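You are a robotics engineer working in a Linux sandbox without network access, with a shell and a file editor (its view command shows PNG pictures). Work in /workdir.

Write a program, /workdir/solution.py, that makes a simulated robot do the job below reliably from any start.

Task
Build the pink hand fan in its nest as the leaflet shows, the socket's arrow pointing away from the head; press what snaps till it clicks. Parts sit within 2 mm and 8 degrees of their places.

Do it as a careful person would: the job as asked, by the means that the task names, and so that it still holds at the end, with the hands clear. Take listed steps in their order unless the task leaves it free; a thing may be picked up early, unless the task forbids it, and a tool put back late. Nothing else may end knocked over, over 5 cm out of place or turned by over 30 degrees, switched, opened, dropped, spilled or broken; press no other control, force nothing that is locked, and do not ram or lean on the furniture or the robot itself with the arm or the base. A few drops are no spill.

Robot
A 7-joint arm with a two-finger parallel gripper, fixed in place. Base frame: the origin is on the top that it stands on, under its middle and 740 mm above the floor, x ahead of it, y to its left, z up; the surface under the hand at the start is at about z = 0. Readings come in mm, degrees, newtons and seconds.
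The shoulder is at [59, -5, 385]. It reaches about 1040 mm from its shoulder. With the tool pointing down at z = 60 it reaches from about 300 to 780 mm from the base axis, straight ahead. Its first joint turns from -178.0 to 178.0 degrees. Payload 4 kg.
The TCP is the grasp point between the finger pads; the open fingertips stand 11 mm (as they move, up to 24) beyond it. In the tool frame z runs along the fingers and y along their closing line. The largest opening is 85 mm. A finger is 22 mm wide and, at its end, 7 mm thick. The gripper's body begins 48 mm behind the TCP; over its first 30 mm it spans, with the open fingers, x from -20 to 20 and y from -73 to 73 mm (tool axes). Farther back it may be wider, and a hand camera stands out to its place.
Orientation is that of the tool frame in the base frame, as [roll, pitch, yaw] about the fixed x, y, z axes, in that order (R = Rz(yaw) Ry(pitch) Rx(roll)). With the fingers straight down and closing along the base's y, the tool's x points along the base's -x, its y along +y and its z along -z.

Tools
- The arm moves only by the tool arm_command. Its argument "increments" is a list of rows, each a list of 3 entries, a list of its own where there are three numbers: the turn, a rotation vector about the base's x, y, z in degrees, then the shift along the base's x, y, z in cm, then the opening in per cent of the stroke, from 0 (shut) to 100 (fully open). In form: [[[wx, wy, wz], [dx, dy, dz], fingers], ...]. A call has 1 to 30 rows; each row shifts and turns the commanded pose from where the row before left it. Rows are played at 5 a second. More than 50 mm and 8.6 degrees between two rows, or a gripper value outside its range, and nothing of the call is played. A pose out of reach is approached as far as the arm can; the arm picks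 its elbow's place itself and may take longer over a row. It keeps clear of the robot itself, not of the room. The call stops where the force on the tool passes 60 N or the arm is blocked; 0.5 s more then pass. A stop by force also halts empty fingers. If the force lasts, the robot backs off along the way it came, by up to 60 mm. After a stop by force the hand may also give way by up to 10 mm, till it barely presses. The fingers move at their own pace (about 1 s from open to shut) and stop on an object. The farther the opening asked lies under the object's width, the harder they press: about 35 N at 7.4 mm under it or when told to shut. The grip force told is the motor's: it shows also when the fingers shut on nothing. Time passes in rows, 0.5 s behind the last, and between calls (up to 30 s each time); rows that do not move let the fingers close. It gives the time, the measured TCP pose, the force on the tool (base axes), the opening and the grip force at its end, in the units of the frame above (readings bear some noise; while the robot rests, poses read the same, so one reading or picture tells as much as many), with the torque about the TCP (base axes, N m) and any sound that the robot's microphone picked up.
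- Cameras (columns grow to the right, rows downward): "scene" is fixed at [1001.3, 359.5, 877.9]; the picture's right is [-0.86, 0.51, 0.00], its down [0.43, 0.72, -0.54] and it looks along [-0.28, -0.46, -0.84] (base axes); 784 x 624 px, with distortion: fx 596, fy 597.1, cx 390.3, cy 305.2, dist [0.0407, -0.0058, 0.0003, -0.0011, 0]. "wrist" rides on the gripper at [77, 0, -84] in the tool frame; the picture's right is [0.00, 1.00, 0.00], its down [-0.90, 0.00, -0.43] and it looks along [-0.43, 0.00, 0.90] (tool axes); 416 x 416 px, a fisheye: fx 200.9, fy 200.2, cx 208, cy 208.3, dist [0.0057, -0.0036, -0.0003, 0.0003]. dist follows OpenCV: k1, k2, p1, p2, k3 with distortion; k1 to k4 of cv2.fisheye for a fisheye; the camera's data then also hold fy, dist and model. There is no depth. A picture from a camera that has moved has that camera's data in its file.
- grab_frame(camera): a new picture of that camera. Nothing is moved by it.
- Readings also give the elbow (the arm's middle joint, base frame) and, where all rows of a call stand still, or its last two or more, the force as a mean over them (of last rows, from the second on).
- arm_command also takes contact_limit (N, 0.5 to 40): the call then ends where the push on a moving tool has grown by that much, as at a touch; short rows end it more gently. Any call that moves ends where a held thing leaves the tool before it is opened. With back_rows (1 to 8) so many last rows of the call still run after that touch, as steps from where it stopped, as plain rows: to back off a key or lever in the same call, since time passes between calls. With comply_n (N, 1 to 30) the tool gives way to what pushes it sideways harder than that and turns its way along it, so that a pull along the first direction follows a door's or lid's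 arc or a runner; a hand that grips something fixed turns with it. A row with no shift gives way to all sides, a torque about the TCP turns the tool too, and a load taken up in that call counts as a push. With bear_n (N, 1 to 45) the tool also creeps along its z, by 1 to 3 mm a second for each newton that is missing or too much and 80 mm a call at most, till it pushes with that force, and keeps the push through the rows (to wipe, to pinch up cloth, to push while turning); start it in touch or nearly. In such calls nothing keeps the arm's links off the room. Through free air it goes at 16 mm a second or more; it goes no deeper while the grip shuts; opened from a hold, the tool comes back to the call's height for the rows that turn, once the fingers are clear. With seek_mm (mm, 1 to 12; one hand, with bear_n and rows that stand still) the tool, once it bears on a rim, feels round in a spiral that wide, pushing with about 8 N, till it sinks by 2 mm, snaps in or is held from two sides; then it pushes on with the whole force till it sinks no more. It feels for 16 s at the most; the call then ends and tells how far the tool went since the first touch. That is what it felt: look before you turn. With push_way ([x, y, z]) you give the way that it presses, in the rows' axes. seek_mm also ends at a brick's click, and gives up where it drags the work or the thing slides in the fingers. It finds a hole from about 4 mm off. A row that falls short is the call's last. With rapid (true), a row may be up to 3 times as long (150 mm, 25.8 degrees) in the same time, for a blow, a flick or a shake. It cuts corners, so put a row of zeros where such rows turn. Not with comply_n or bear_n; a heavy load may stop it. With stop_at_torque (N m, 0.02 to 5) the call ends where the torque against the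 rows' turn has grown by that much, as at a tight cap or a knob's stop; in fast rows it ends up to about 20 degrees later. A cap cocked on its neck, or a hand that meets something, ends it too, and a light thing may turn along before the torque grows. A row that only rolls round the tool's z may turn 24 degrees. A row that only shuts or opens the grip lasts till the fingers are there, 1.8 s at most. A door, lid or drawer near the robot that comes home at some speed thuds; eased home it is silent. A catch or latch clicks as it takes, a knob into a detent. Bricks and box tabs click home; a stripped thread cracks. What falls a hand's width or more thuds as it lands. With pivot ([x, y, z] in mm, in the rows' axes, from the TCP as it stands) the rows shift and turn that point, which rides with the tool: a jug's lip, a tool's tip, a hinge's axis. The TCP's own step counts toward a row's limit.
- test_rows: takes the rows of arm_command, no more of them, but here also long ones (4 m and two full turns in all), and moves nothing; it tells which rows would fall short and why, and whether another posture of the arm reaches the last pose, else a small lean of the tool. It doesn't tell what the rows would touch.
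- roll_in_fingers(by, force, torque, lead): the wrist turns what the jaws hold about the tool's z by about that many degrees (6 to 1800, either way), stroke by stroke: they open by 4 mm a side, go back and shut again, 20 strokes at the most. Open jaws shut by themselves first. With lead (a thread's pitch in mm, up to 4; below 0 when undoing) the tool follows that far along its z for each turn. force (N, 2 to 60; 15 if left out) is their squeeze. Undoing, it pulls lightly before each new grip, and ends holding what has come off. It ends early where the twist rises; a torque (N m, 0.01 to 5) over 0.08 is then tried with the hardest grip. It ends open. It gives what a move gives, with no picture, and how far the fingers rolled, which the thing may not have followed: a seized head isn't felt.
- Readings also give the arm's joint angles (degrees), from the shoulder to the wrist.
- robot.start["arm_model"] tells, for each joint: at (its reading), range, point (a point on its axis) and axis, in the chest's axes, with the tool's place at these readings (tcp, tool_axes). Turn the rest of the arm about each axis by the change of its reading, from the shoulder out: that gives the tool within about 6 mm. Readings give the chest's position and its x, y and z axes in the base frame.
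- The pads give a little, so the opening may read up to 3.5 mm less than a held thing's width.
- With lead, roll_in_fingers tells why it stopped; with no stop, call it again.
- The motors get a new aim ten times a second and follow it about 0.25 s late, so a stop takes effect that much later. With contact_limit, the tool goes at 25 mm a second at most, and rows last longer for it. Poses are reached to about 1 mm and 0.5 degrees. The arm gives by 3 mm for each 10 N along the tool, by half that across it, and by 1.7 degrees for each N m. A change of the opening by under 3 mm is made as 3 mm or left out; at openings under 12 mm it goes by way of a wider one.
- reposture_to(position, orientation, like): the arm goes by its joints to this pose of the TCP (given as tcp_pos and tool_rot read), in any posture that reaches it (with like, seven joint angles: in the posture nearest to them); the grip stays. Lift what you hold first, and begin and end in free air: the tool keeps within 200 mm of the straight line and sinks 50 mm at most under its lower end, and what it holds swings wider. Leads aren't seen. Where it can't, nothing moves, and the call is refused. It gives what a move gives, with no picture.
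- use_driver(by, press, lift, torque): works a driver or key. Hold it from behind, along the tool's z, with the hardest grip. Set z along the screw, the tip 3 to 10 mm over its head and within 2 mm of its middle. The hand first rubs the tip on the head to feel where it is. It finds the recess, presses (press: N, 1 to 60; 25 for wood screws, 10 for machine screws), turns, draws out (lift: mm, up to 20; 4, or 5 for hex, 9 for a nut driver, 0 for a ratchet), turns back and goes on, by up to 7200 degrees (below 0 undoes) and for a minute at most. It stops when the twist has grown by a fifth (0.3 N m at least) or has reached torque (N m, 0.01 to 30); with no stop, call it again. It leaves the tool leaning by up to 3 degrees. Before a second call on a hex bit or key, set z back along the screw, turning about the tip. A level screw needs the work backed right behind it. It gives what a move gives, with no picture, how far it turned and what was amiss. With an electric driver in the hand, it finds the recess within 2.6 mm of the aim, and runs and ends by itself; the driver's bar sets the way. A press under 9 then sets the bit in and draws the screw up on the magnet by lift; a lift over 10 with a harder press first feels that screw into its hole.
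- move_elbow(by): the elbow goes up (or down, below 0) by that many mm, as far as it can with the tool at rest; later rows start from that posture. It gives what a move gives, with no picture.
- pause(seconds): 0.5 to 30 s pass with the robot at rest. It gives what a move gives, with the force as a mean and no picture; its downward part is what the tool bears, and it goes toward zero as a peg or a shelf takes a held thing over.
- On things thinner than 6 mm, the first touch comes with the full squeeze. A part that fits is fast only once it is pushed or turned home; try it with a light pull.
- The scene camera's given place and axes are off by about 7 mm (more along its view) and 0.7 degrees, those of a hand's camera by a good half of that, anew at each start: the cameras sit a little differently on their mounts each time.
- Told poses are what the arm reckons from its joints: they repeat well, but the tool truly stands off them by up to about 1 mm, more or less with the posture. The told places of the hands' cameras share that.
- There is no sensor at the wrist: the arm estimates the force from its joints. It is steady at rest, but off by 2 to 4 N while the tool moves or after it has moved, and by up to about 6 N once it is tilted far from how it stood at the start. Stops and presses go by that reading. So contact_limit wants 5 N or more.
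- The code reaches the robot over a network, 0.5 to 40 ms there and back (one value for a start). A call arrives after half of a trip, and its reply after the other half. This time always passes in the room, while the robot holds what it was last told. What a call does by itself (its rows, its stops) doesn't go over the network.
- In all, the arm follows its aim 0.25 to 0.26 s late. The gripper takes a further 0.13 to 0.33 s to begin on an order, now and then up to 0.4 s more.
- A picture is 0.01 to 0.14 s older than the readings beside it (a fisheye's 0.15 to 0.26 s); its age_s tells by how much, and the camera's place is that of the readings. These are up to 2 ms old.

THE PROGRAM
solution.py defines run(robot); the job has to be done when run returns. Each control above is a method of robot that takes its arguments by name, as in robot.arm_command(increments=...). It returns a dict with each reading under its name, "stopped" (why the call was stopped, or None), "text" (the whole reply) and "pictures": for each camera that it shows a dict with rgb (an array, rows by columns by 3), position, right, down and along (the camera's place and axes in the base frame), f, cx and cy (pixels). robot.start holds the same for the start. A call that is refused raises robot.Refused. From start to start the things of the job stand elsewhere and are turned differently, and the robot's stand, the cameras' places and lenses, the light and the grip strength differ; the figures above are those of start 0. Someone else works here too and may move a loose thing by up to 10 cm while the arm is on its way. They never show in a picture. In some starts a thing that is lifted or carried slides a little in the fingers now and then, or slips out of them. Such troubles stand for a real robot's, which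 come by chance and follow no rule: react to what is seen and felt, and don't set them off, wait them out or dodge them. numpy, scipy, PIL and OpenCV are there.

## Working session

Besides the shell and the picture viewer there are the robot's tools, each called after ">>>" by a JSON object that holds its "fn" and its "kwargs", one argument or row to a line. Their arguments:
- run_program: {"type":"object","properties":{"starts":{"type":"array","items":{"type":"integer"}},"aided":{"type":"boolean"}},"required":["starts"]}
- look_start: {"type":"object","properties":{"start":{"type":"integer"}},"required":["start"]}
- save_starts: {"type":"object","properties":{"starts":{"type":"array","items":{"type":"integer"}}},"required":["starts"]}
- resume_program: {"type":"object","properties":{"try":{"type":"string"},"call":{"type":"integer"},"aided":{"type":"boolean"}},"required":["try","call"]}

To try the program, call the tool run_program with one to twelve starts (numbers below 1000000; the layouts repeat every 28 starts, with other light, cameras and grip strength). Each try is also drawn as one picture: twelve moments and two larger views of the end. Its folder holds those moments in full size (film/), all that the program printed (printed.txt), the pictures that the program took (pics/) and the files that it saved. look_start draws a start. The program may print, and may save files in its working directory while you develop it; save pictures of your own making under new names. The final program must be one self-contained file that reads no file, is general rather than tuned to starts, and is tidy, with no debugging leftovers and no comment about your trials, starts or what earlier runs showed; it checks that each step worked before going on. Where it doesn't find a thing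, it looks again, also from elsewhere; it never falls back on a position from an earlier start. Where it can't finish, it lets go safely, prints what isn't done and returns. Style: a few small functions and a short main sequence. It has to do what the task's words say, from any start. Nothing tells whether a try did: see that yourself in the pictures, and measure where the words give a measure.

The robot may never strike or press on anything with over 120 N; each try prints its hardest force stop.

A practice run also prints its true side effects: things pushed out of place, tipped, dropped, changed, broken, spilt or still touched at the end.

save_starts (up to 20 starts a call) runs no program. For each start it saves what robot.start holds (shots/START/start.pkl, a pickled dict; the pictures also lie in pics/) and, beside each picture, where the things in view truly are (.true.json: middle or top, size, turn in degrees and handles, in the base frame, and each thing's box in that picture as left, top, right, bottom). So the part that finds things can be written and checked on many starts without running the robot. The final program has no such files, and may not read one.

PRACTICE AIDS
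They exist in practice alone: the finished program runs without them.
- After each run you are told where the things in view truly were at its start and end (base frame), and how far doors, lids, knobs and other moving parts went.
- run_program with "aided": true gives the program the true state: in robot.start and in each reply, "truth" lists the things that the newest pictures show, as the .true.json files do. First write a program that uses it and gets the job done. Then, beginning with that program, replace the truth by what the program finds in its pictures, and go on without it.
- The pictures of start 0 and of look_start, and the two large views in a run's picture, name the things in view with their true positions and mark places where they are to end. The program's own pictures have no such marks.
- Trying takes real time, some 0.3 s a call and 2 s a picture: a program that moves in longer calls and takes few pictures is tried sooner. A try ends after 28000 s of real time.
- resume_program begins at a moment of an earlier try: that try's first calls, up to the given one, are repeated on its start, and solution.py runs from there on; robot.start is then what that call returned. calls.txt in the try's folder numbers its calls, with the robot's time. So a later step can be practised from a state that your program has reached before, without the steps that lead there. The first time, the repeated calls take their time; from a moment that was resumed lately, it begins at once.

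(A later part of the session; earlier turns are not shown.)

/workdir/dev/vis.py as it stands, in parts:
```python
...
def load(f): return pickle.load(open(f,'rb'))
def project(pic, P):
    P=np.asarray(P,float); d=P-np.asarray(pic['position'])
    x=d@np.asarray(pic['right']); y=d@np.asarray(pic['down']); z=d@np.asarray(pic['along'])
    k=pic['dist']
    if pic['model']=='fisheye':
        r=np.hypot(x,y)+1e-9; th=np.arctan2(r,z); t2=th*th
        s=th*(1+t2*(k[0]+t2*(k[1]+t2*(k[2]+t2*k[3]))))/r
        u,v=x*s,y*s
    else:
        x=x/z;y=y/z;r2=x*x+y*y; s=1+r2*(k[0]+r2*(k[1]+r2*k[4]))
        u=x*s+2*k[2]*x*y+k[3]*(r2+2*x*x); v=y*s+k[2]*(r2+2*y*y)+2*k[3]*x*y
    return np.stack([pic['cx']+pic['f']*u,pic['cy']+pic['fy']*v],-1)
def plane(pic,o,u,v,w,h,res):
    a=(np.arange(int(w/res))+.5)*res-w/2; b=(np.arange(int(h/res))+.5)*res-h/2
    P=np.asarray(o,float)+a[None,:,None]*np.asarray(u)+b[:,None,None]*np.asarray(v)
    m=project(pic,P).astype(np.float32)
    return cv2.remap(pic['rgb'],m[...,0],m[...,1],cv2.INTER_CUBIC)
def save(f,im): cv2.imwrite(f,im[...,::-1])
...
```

```bash
cd /workdir; cut -c1-200 runs/005_start0/printed.txt | head -40; cat > dev/mont.py <<'EOF'
import sys; sys.path.insert(0,'dev')
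from vis import *
def label(im,t):
    im=np.ascontiguousarray(im); cv2.putText(im,t,(4,16),cv2.FONT_HERSHEY_SIMPLEX,.55,(255,255,0),1,cv2.LINE_AA); return im
def grid(ims,n):
    h=max(i.shape[0] for i in ims); w=max(i.shape[1] for i in ims)
    ims=[np.pad(i,((0,h-i.shape[0]),(0,w-i.shape[1]),(0,0))) for i in ims]
    while len(ims)%n: ims.append(np.zeros_like(ims[0]))
    return np.vstack([np.hstack(ims[i:i+n]) for i in range(0,len(ims),n)])
def look(pic,P,size,px=600,gain=1.0):
    """virtual pinhole view of point P, size mm wide"""
    o=np.asarray(pic['position']); d=np.asarray(P,float)-o; d/=np.linalg.norm(d)
    r=np.asarray(pic['right']); r=r-d*(r@d); r/=np.linalg.norm(r); dn=np.cross(d,r)
    im=plane(pic,P,r,dn,size,size,size/px)
    if gain!=1: im=(255*(im/255.)**(1/gain)).astype(np.uint8)
    return im
EOF
python3 -c "
import sys; sys.path.insert(0,'dev')
from mont import *
D='runs/005_start0/'
save('v/a.png',grid([label(cv2.resize(load(D+n+'.pkl')['rgb'],None,fx=1.5,fy=1.5,interpolation=cv2.INTER_CUBIC),n) for n in ['A_shell','C_shell','C_block','A_nest2','C_nest2','D_housing']],3))
"
```

```text
A_cover t 3.6 [525.2, -329.8, 40.2] [-180.0, 0.0, 179.9] F [0.4, -0.2, 1.1] gap 85.1 0.0 stop None j [-25.3, 61.7, 18.8, 79.5, -24.8, 42.8, -126.9]
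A_clip t 4.7 [591.5, -329.5, 40.6] [-180.0, 0.0, 179.9] F [-0.2, 0.3, 0.3] gap 85.1 0.0 stop None j [-22.5, 67.4, 21.1, 64.5, -24.8, 52.3, -133.4]
A_shell t 6.0 [687.7, -318.6, 39.7] [180.0, 0.0, -179.7] F [0.3, 0.6, -1.2] gap 85.1 0.0 stop None j [-21.2, 79.1, 23.4, 34.2, -24.6, 69.5, -144.7]
A_board t 7.6 [588.0, -276.6, 40.3] [-180.0, 0.4, 179.8] F [0.5, 0.9, -0.7] gap 85.1 0.0 stop None j [-17.3, 64.2, 20.9, 73.3, -26.4, 46.8, -134.7]
A_nest1 t 10.2 [660.7, -150.8, 59.1] [179.8, -0.3, -179.8] F [0.4, 1.0, -0.2] gap 85.1 0.0 stop None j [-3.9, 65.3, 22.7, 66.1, -25.9, 53.6, -149.8]
B_nest1 t 11.4 [738.6, -150.5, 60.1] [-179.9, 0.2, -179.9] F [-0.9, 0.0, -0.2] gap 85.1 0.0 stop None j [-5.6, 75.5, 24.6, 39.6, -25.7, 68.2, -157.7]
A_nest2 t 12.9 [660.5, -79.6, 60.6] [180.0, 0.1, -180.0] F [0.2, 0.3, -0.3] gap 85.1 0.1 stop None j [3.1, 63.4, 22.1, 70.6, -25.8, 50.6, -155.7]
B_nest2 t 14.2 [738.5, -79.9, 59.5] [180.0, -0.2, -180.0] F [-1.6, -0.5, -1.2] gap 85.1 0.1 stop None j [0.8, 73.8, 24.2, 44.0, -25.4, 66.1, -162.7]
A_nest3 t 15.5 [660.5, -19.2, 59.9] [-179.9, -0.1, -180.0] F [0.1, -0.2, 0.5] gap 85.1 0.1 stop None j [9.4, 63.2, 23.0, 71.6, -26.8, 50.5, -160.7]
B_nest3 t 16.7 [737.7, -21.1, 60.5] [-179.9, -0.3, 179.9] F [0.4, -0.8, 0.7] gap 85.1 0.2 stop None j [7.1, 73.3, 27.3, 46.1, -28.7, 65.8, -165.9]
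B_grille t 20.2 [708.4, 149.7, 89.3] [-180.0, 0.0, -180.0] F [-0.7, 0.7, 0.8] gap 85.1 0.1 stop None j [25.8, 70.2, 36.4, 51.8, -37.3, 67.3, -175.5]
B_cap t 22.1 [743.6, 156.4, 89.3] [-180.0, 0.0, -180.0] F [-1.6, 0.0, 0.6] gap 85.1 0.0 stop None j [26.3, 79.2, 56.9, 36.8, -56.6, 80.1, -175.7]
B_housing t 23.8 [745.4, 157.3, 91.0] [-180.0, -0.9, 179.9] F [-1.1, -0.1, 0.9] gap 85.1 0.0 stop None j [26.7, 82.8, 70.0, 33.3, -69.2, 86.2, -175.7]
B_motor t 25.9 [746.0, 160.2, 89.4] [-180.0, -1.1, -179.7] F [-1.4, 0.4, -0.7] gap 85.1 0.0 stop None j [27.4, 86.0, 82.6, 32.1, -81.5, 90.5, -175.2]
B_imp t 27.4 [742.4, 173.0, 90.2] [180.0, -0.9, -179.7] F [-0.9, 0.0, 0.6] gap 85.1 0.1 stop None j [29.1, 87.5, 89.2, 33.0, -87.8, 92.6, -175.8]
B_ring t 29.2 [699.7, 239.4, 90.2] [179.7, 0.1, 179.9] F [-1.1, 0.0, 0.3] gap 85.1 0.0 stop None j [40.9, 87.3, 89.5, 46.2, -88.0, 91.4, -174.8]
 t 41.3 [600.2, -0.6, 149.2] [-180.0, 0.2, 90.4] F [-0.8, 0.0, 0.0] gap 85.1 0.0 stop None j [35.4, 68.6, 75.4, 87.1, -67.3, 77.4, 136.8]
C_cover t 44.7 [556.8, -348.6, 39.9] [179.9, 0.2, 89.8] F [0.3, 0.2, 0.8] gap 85.1 0.1 stop None j [-6.9, 81.0, 69.1, 71.2, -74.2, 73.3, 163.9]
C_clip t 45.8 [619.8, -346.0, 39.9] [-180.0, 0.2, 89.8] F [-2.4, -0.3, 0.6] gap 85.1 0.2 stop None j [-9.5, 83.7, 69.6, 54.9, -72.7, 77.0, 151.0]
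C_button t 47.0 [625.4, -417.3, 40.7] [-179.9, -0.3, 90.3] F [-0.5, -0.6, 0.4] gap 85.1 0.1 stop None j [-22.2, 86.4, 68.4, 34.9, -70.0, 81.2, 145.1]
C_block t 48.4 [684.4, -389.5, 39.7] [179.9, 0.3, 90.0] F [0.4, 0.3, 0.8] gap 85.1 0.0 stop None j [-30.5, 91.6, 71.2, 2.0, -71.1, 87.5, 122.4]
C_shell t 50.1 [688.0, -318.0, 40.6] [179.9, 0.2, 90.0] F [-0.4, -0.3, 1.0] gap 85.1 0.0 stop None j [-12.2, 86.2, 68.3, 35.5, -69.9, 80.5, 135.4]
C_board t 51.5 [618.7, -276.3, 39.6] [-179.9, -0.2, 90.0] F [-0.5, 0.7, -0.3] gap 85.1 0.1 stop None j [-0.5, 81.5, 68.2, 65.8, -72.7, 74.3, 152.2]
C_nest1 t 53.9 [661.2, -190.1, 60.4] [179.8, 0.0, 90.1] F [-1.4, 0.9, 1.1] gap 85.1 0.1 stop None j [8.0, 80.0, 69.1, 64.5, -71.7, 75.8, 142.5]
C_nest2 t 55.0 [661.1, -120.5, 59.4] [179.8, 0.0, 89.8] F [-0.6, 0.0, 1.0] gap 85.1 0.2 stop None j [16.1, 79.2, 69.1, 69.6, -72.3, 74.6, 139.0]
C_nest3 t 56.1 [660.5, -59.6, 60.8] [180.0, 0.2, 89.8] F [-0.1, -0.8, 0.4] gap 85.1 0.1 stop None j [22.8, 78.7, 69.3, 72.1, -72.1, 74.2, 134.5]
C_grille t 58.8 [648.6, 89.0, 79.7] [179.8, 0.1, 90.2] F [0.0, -0.4, 1.4] gap 85.1 0.0 stop None j [38.1, 76.6, 70.0, 74.6, -71.2, 74.8, 121.9]
C_ring t 60.1 [640.7, 178.6, 80.2] [-179.8, -0.2, 90.0] F [-0.1, -0.5, -0.8] gap 85.1 0.0 stop None j [44.8, 76.9, 69.2, 70.8, -70.3, 75.7, 111.0]
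C_cap t 62.1 [714.6, 96.8, 80.6] [-179.9, 0.0, 90.0] F [-1.8, -1.6, -0.3] gap 85.1 0.0 stop None j [30.0, 80.0, 69.3, 53.8, -69.4, 79.8, 110.0]
C_imp t 64.2 [722.9, 186.9, 79.2] [-179.9, 0.0, 90.0] F [0.1, 0.8, 1.4] gap 85.1 0.0 stop None j [33.2, 82.0, 69.2, 42.8, -69.2, 82.3, 96.7]
D_grille t 70.5 [571.7, 149.6, 80.1] [179.9, 0.1, 0.0] F [-1.8, -0.8, -1.9] gap 85.1 0.1 stop None j [53.0, 80.0, 79.6, 89.7, -79.7, 79.8, 34.9]
D_cap t 71.8 [637.2, 155.5, 79.9] [180.0, 0.0, 0.0] F [-0.2, 0.7, 1.8] gap 85.1 0.0 stop None j [45.8, 81.7, 79.1, 73.7, -78.9, 82.0, 26.3]
D_housing t 73.1 [700.7, 170.2, 80.4] [180.0, 0.0, 0.0] F [-0.1, 0.4, 0.8] gap 85.1 0.0 stop None j [37.7, 83.8, 79.0, 53.5, -78.4, 84.9, 14.7]
D_motor t 74.5 [710.2, 265.7, 79.8] [180.0, 0.0, 0.0] F [-0.8, 0.5, 0.8] gap 85.1 0.0 stop None j [38.1, 85.5, 78.8, 36.3, -78.3, 87.1, -2.5]
D_imp t 76.4 [646.5, 249.0, 79.8] [180.0, 0.0, 0.0] F [0.3, 0.7, -0.2] gap 85.1 0.0 stop None j [49.3, 82.9, 78.9, 62.3, -78.4, 83.6, 11.6]
D_ring t 77.7 [562.7, 238.9, 80.7] [-180.0, -0.1, 0.0] F [0.2, 0.3, 0.6] gap 85.1 0.1 stop None j [60.2, 80.4, 79.4, 84.5, -79.4, 80.4, 22.5]
D_nest1 t 81.5 [630.8, -150.1, 59.2] [180.0, 0.0, 0.0] F [-0.5, 2.2, 0.1] gap 85.1 0.1 stop None j [16.5, 82.7, 77.2, 75.7, -79.7, 79.6, 57.5]
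D_nest2 t 82.6 [630.7, -79.6, 60.4] [179.9, -0.1, 0.0] F [-0.5, -1.0, -0.1] gap 85.1 0.1 stop None j [24.7, 82.2, 77.3, 79.5, -79.8, 78.9, 52.9]
D_nest3 t 84.5 [630.9, -20.1, 59.9] [-179.8, -0.1, 0.0] F [0.5, 0.8, 0.2] gap 85.1 0.0 stop None j [30.9, 82.1, 77.2, 80.7, -80.1, 78.8, 48.0]
D_shell t 89.0 [611.5, -319.4, 41.1] [-179.8, -0.1, 0.0] F [-1.0, 0.0, 0.2] gap 85.1 0.0 stop None j [-4.3, 85.7, 76.4, 61.9, -79.8, 80.3, 64.8]
```

View /workdir/v/a.png

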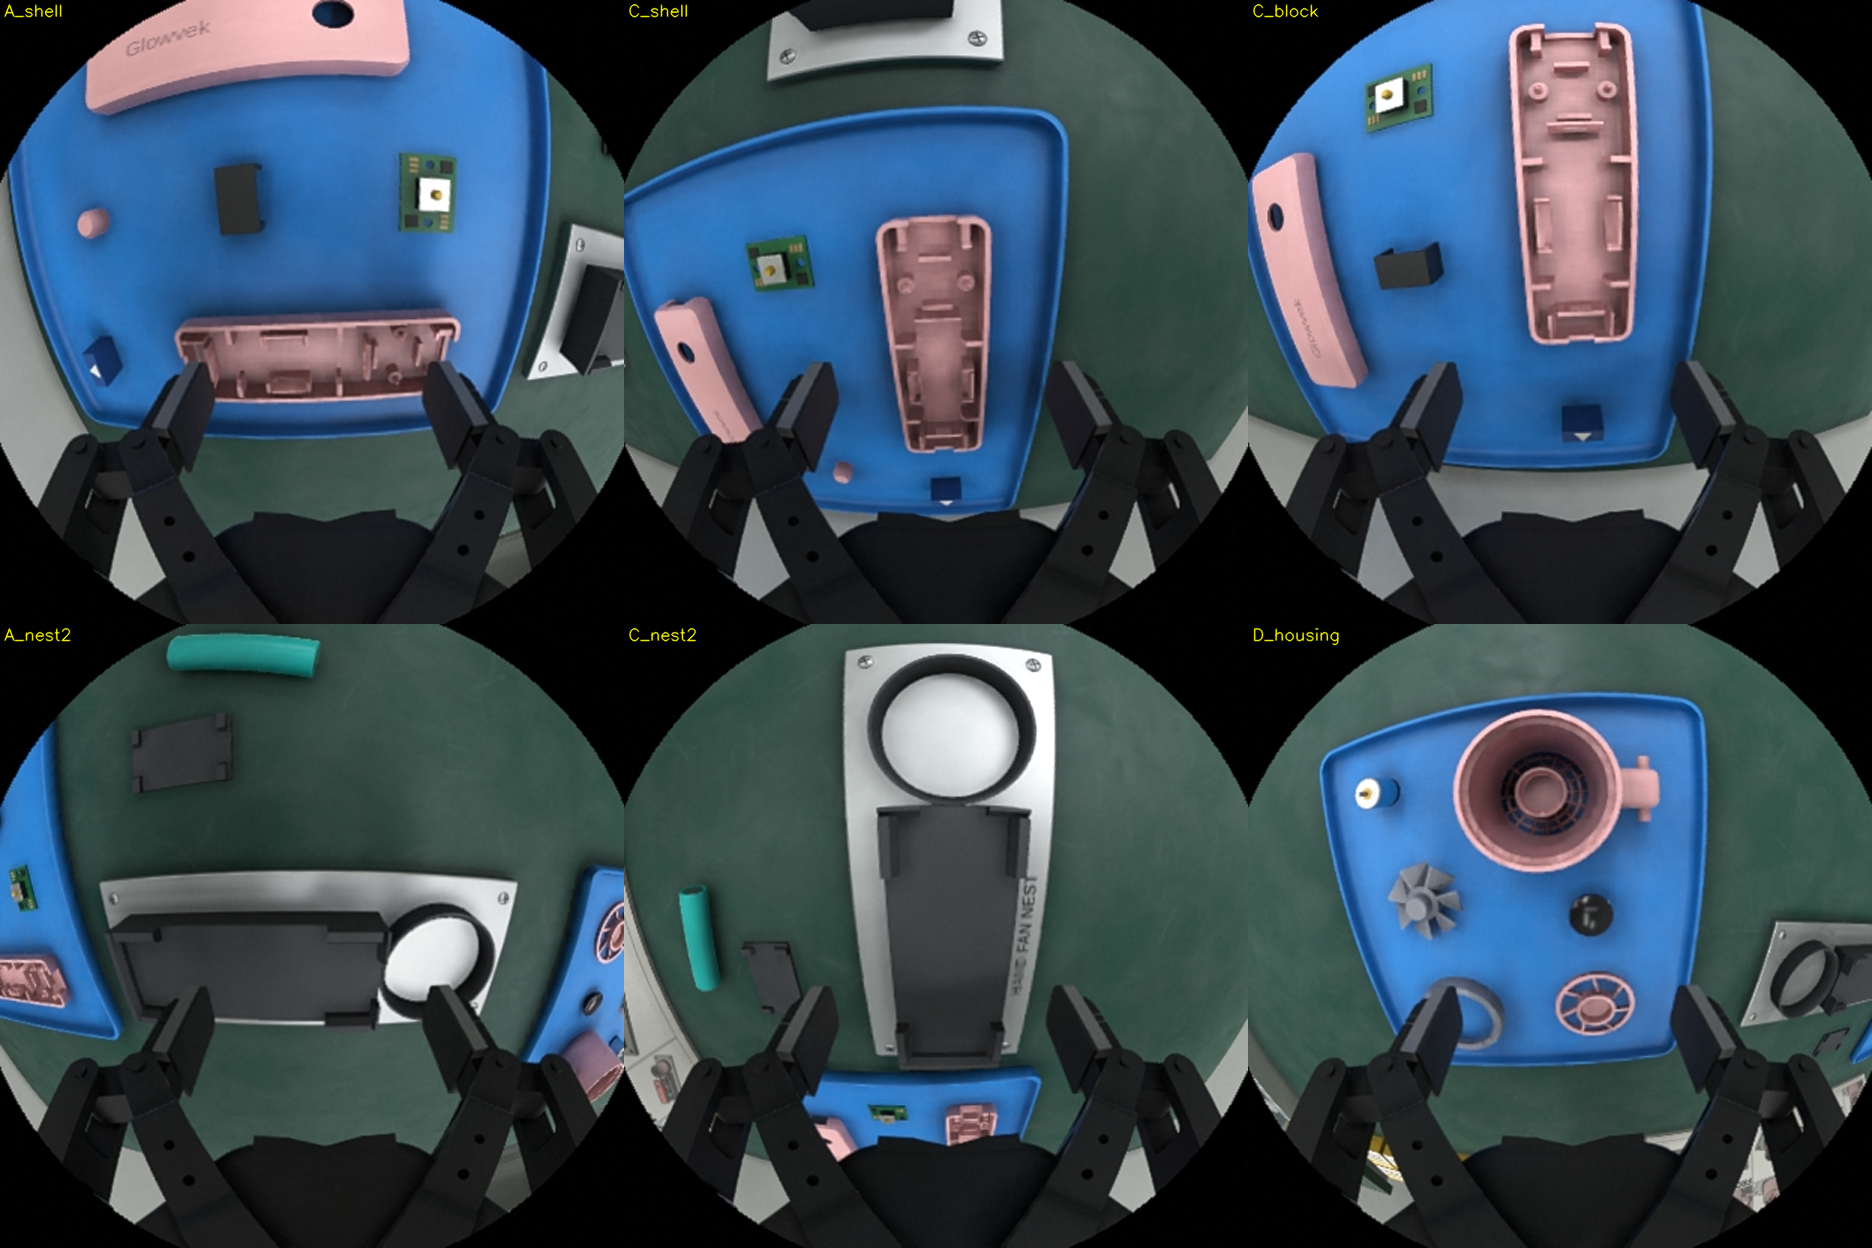

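```bash
cd /workdir; python3 -c "
import sys; sys.path.insert(0,'dev')
from mont import *
D='runs/005_start0/'
save('v/a.png',grid([label(look(load(D+n+'.pkl'),(688,-318,12),140,950),n) for n in ['C_block','D_shell','A_shell','D_board']],2))
ims=[]
for P,sz,ns in [((618,-277,10),50,['C_block','A_shell','D_board','C_clip']),((621,-347,10),50,['A_shell','C_button','D_clip','C_clip']),((693,-428,14),50,['C_block','A_shell','D_shell','C_button'])]:
    ims+=[label(look(load(D+n+'.pkl'),P,sz,480,1.5),n) for n in ns]
save('v/b.png',grid(ims,4))
"
```

```text
(no output)
```

View /workdir/v/a.png

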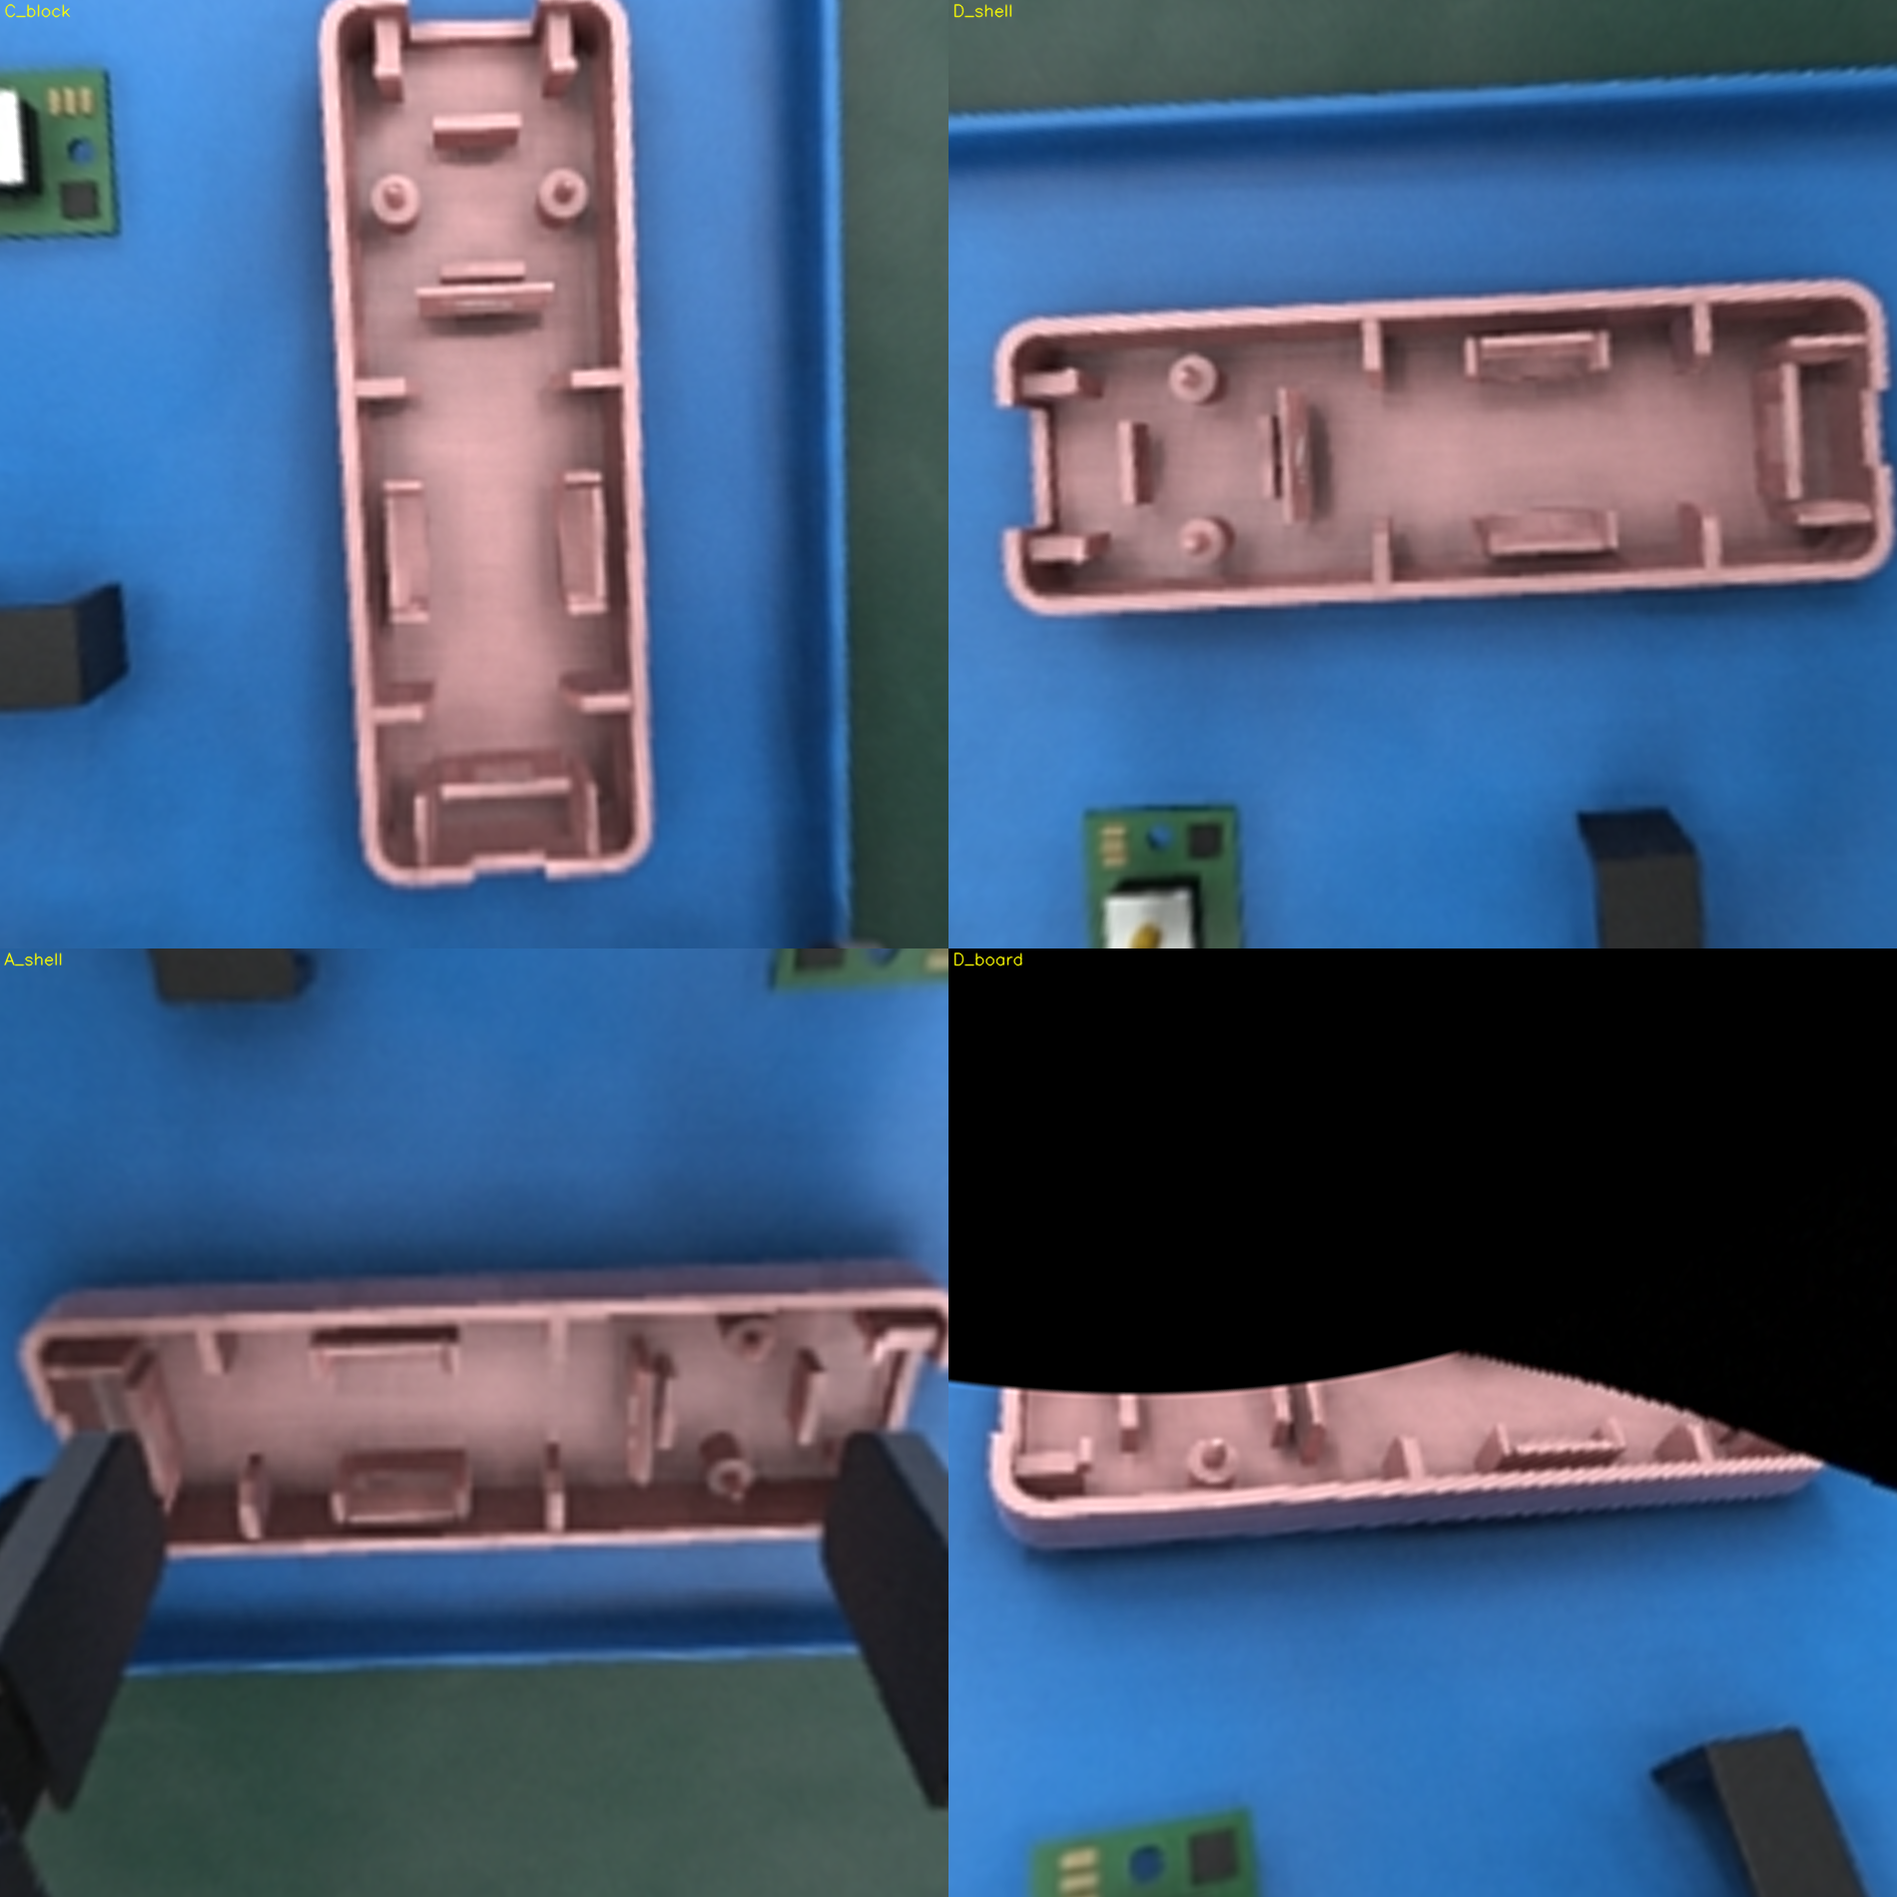

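View /workdir/v/b.png

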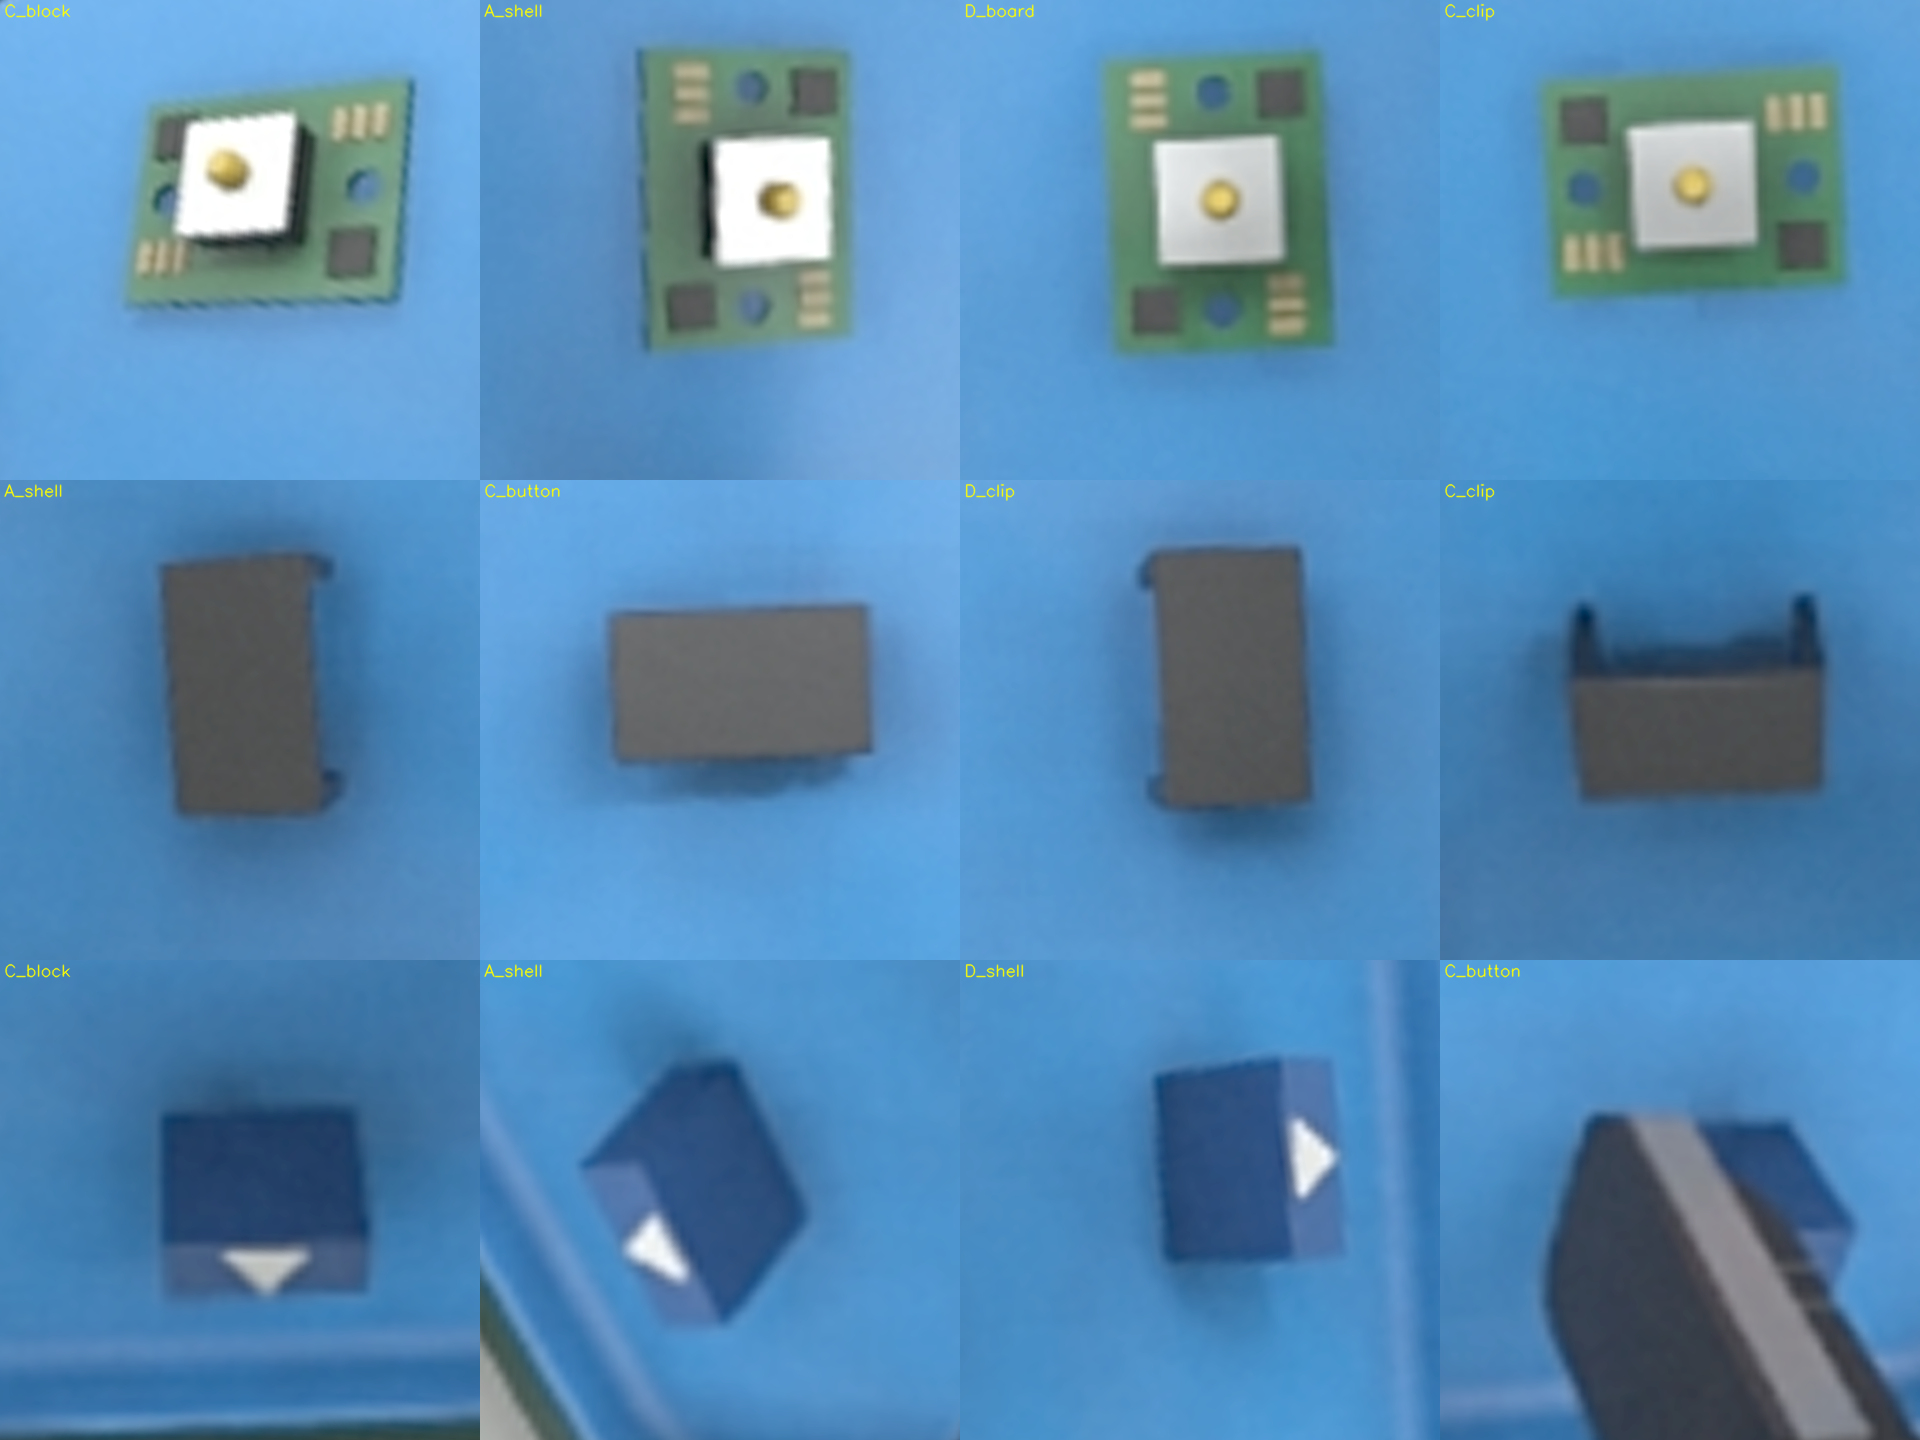

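```bash
cd /workdir; python3 -c "
import sys; sys.path.insert(0,'dev')
from mont import *
D='runs/005_start0/'
ims=[]
for P,sz,ns in [((778,175,40),100,['D_housing','D_cap','C_imp','B_housing']),((723,248,12),60,['D_imp','C_imp','B_ring','D_housing']),((649,149,8),70,['D_grille','C_grille','B_grille','D_cap']),((640,239,8),80,['D_ring','C_ring','B_ring','D_imp'])]:
    ims+=[label(look(load(D+n+'.pkl'),P,sz,480,1.2),n) for n in ns]
save('v/a.png',grid(ims,4))
ims=[]
for P,sz,ns in [((787,266,20),50,['D_motor','D_housing','C_imp','B_ring']),((714,156,8),40,['D_cap','C_cap','B_cap','D_grille']),((624,-416,10),30,['A_shell','C_button','D_clip','C_block']),((556,-349,12),140,['D_cover','C_cover','A_cover','A_shell'])]:
    ims+=[label(look(load(D+n+'.pkl'),P,sz,480,1.2),n) for n in ns]
save('v/b.png',grid(ims,4))
save('v/c.png',grid([label(look(load(D+n+'.pkl'),(661,-80,15),250,640,1.8),n) for n in ['A_nest1','A_nest3','B_nest2','C_nest1','C_nest3','D_nest2']],3))
"
```

```text
(no output)
```

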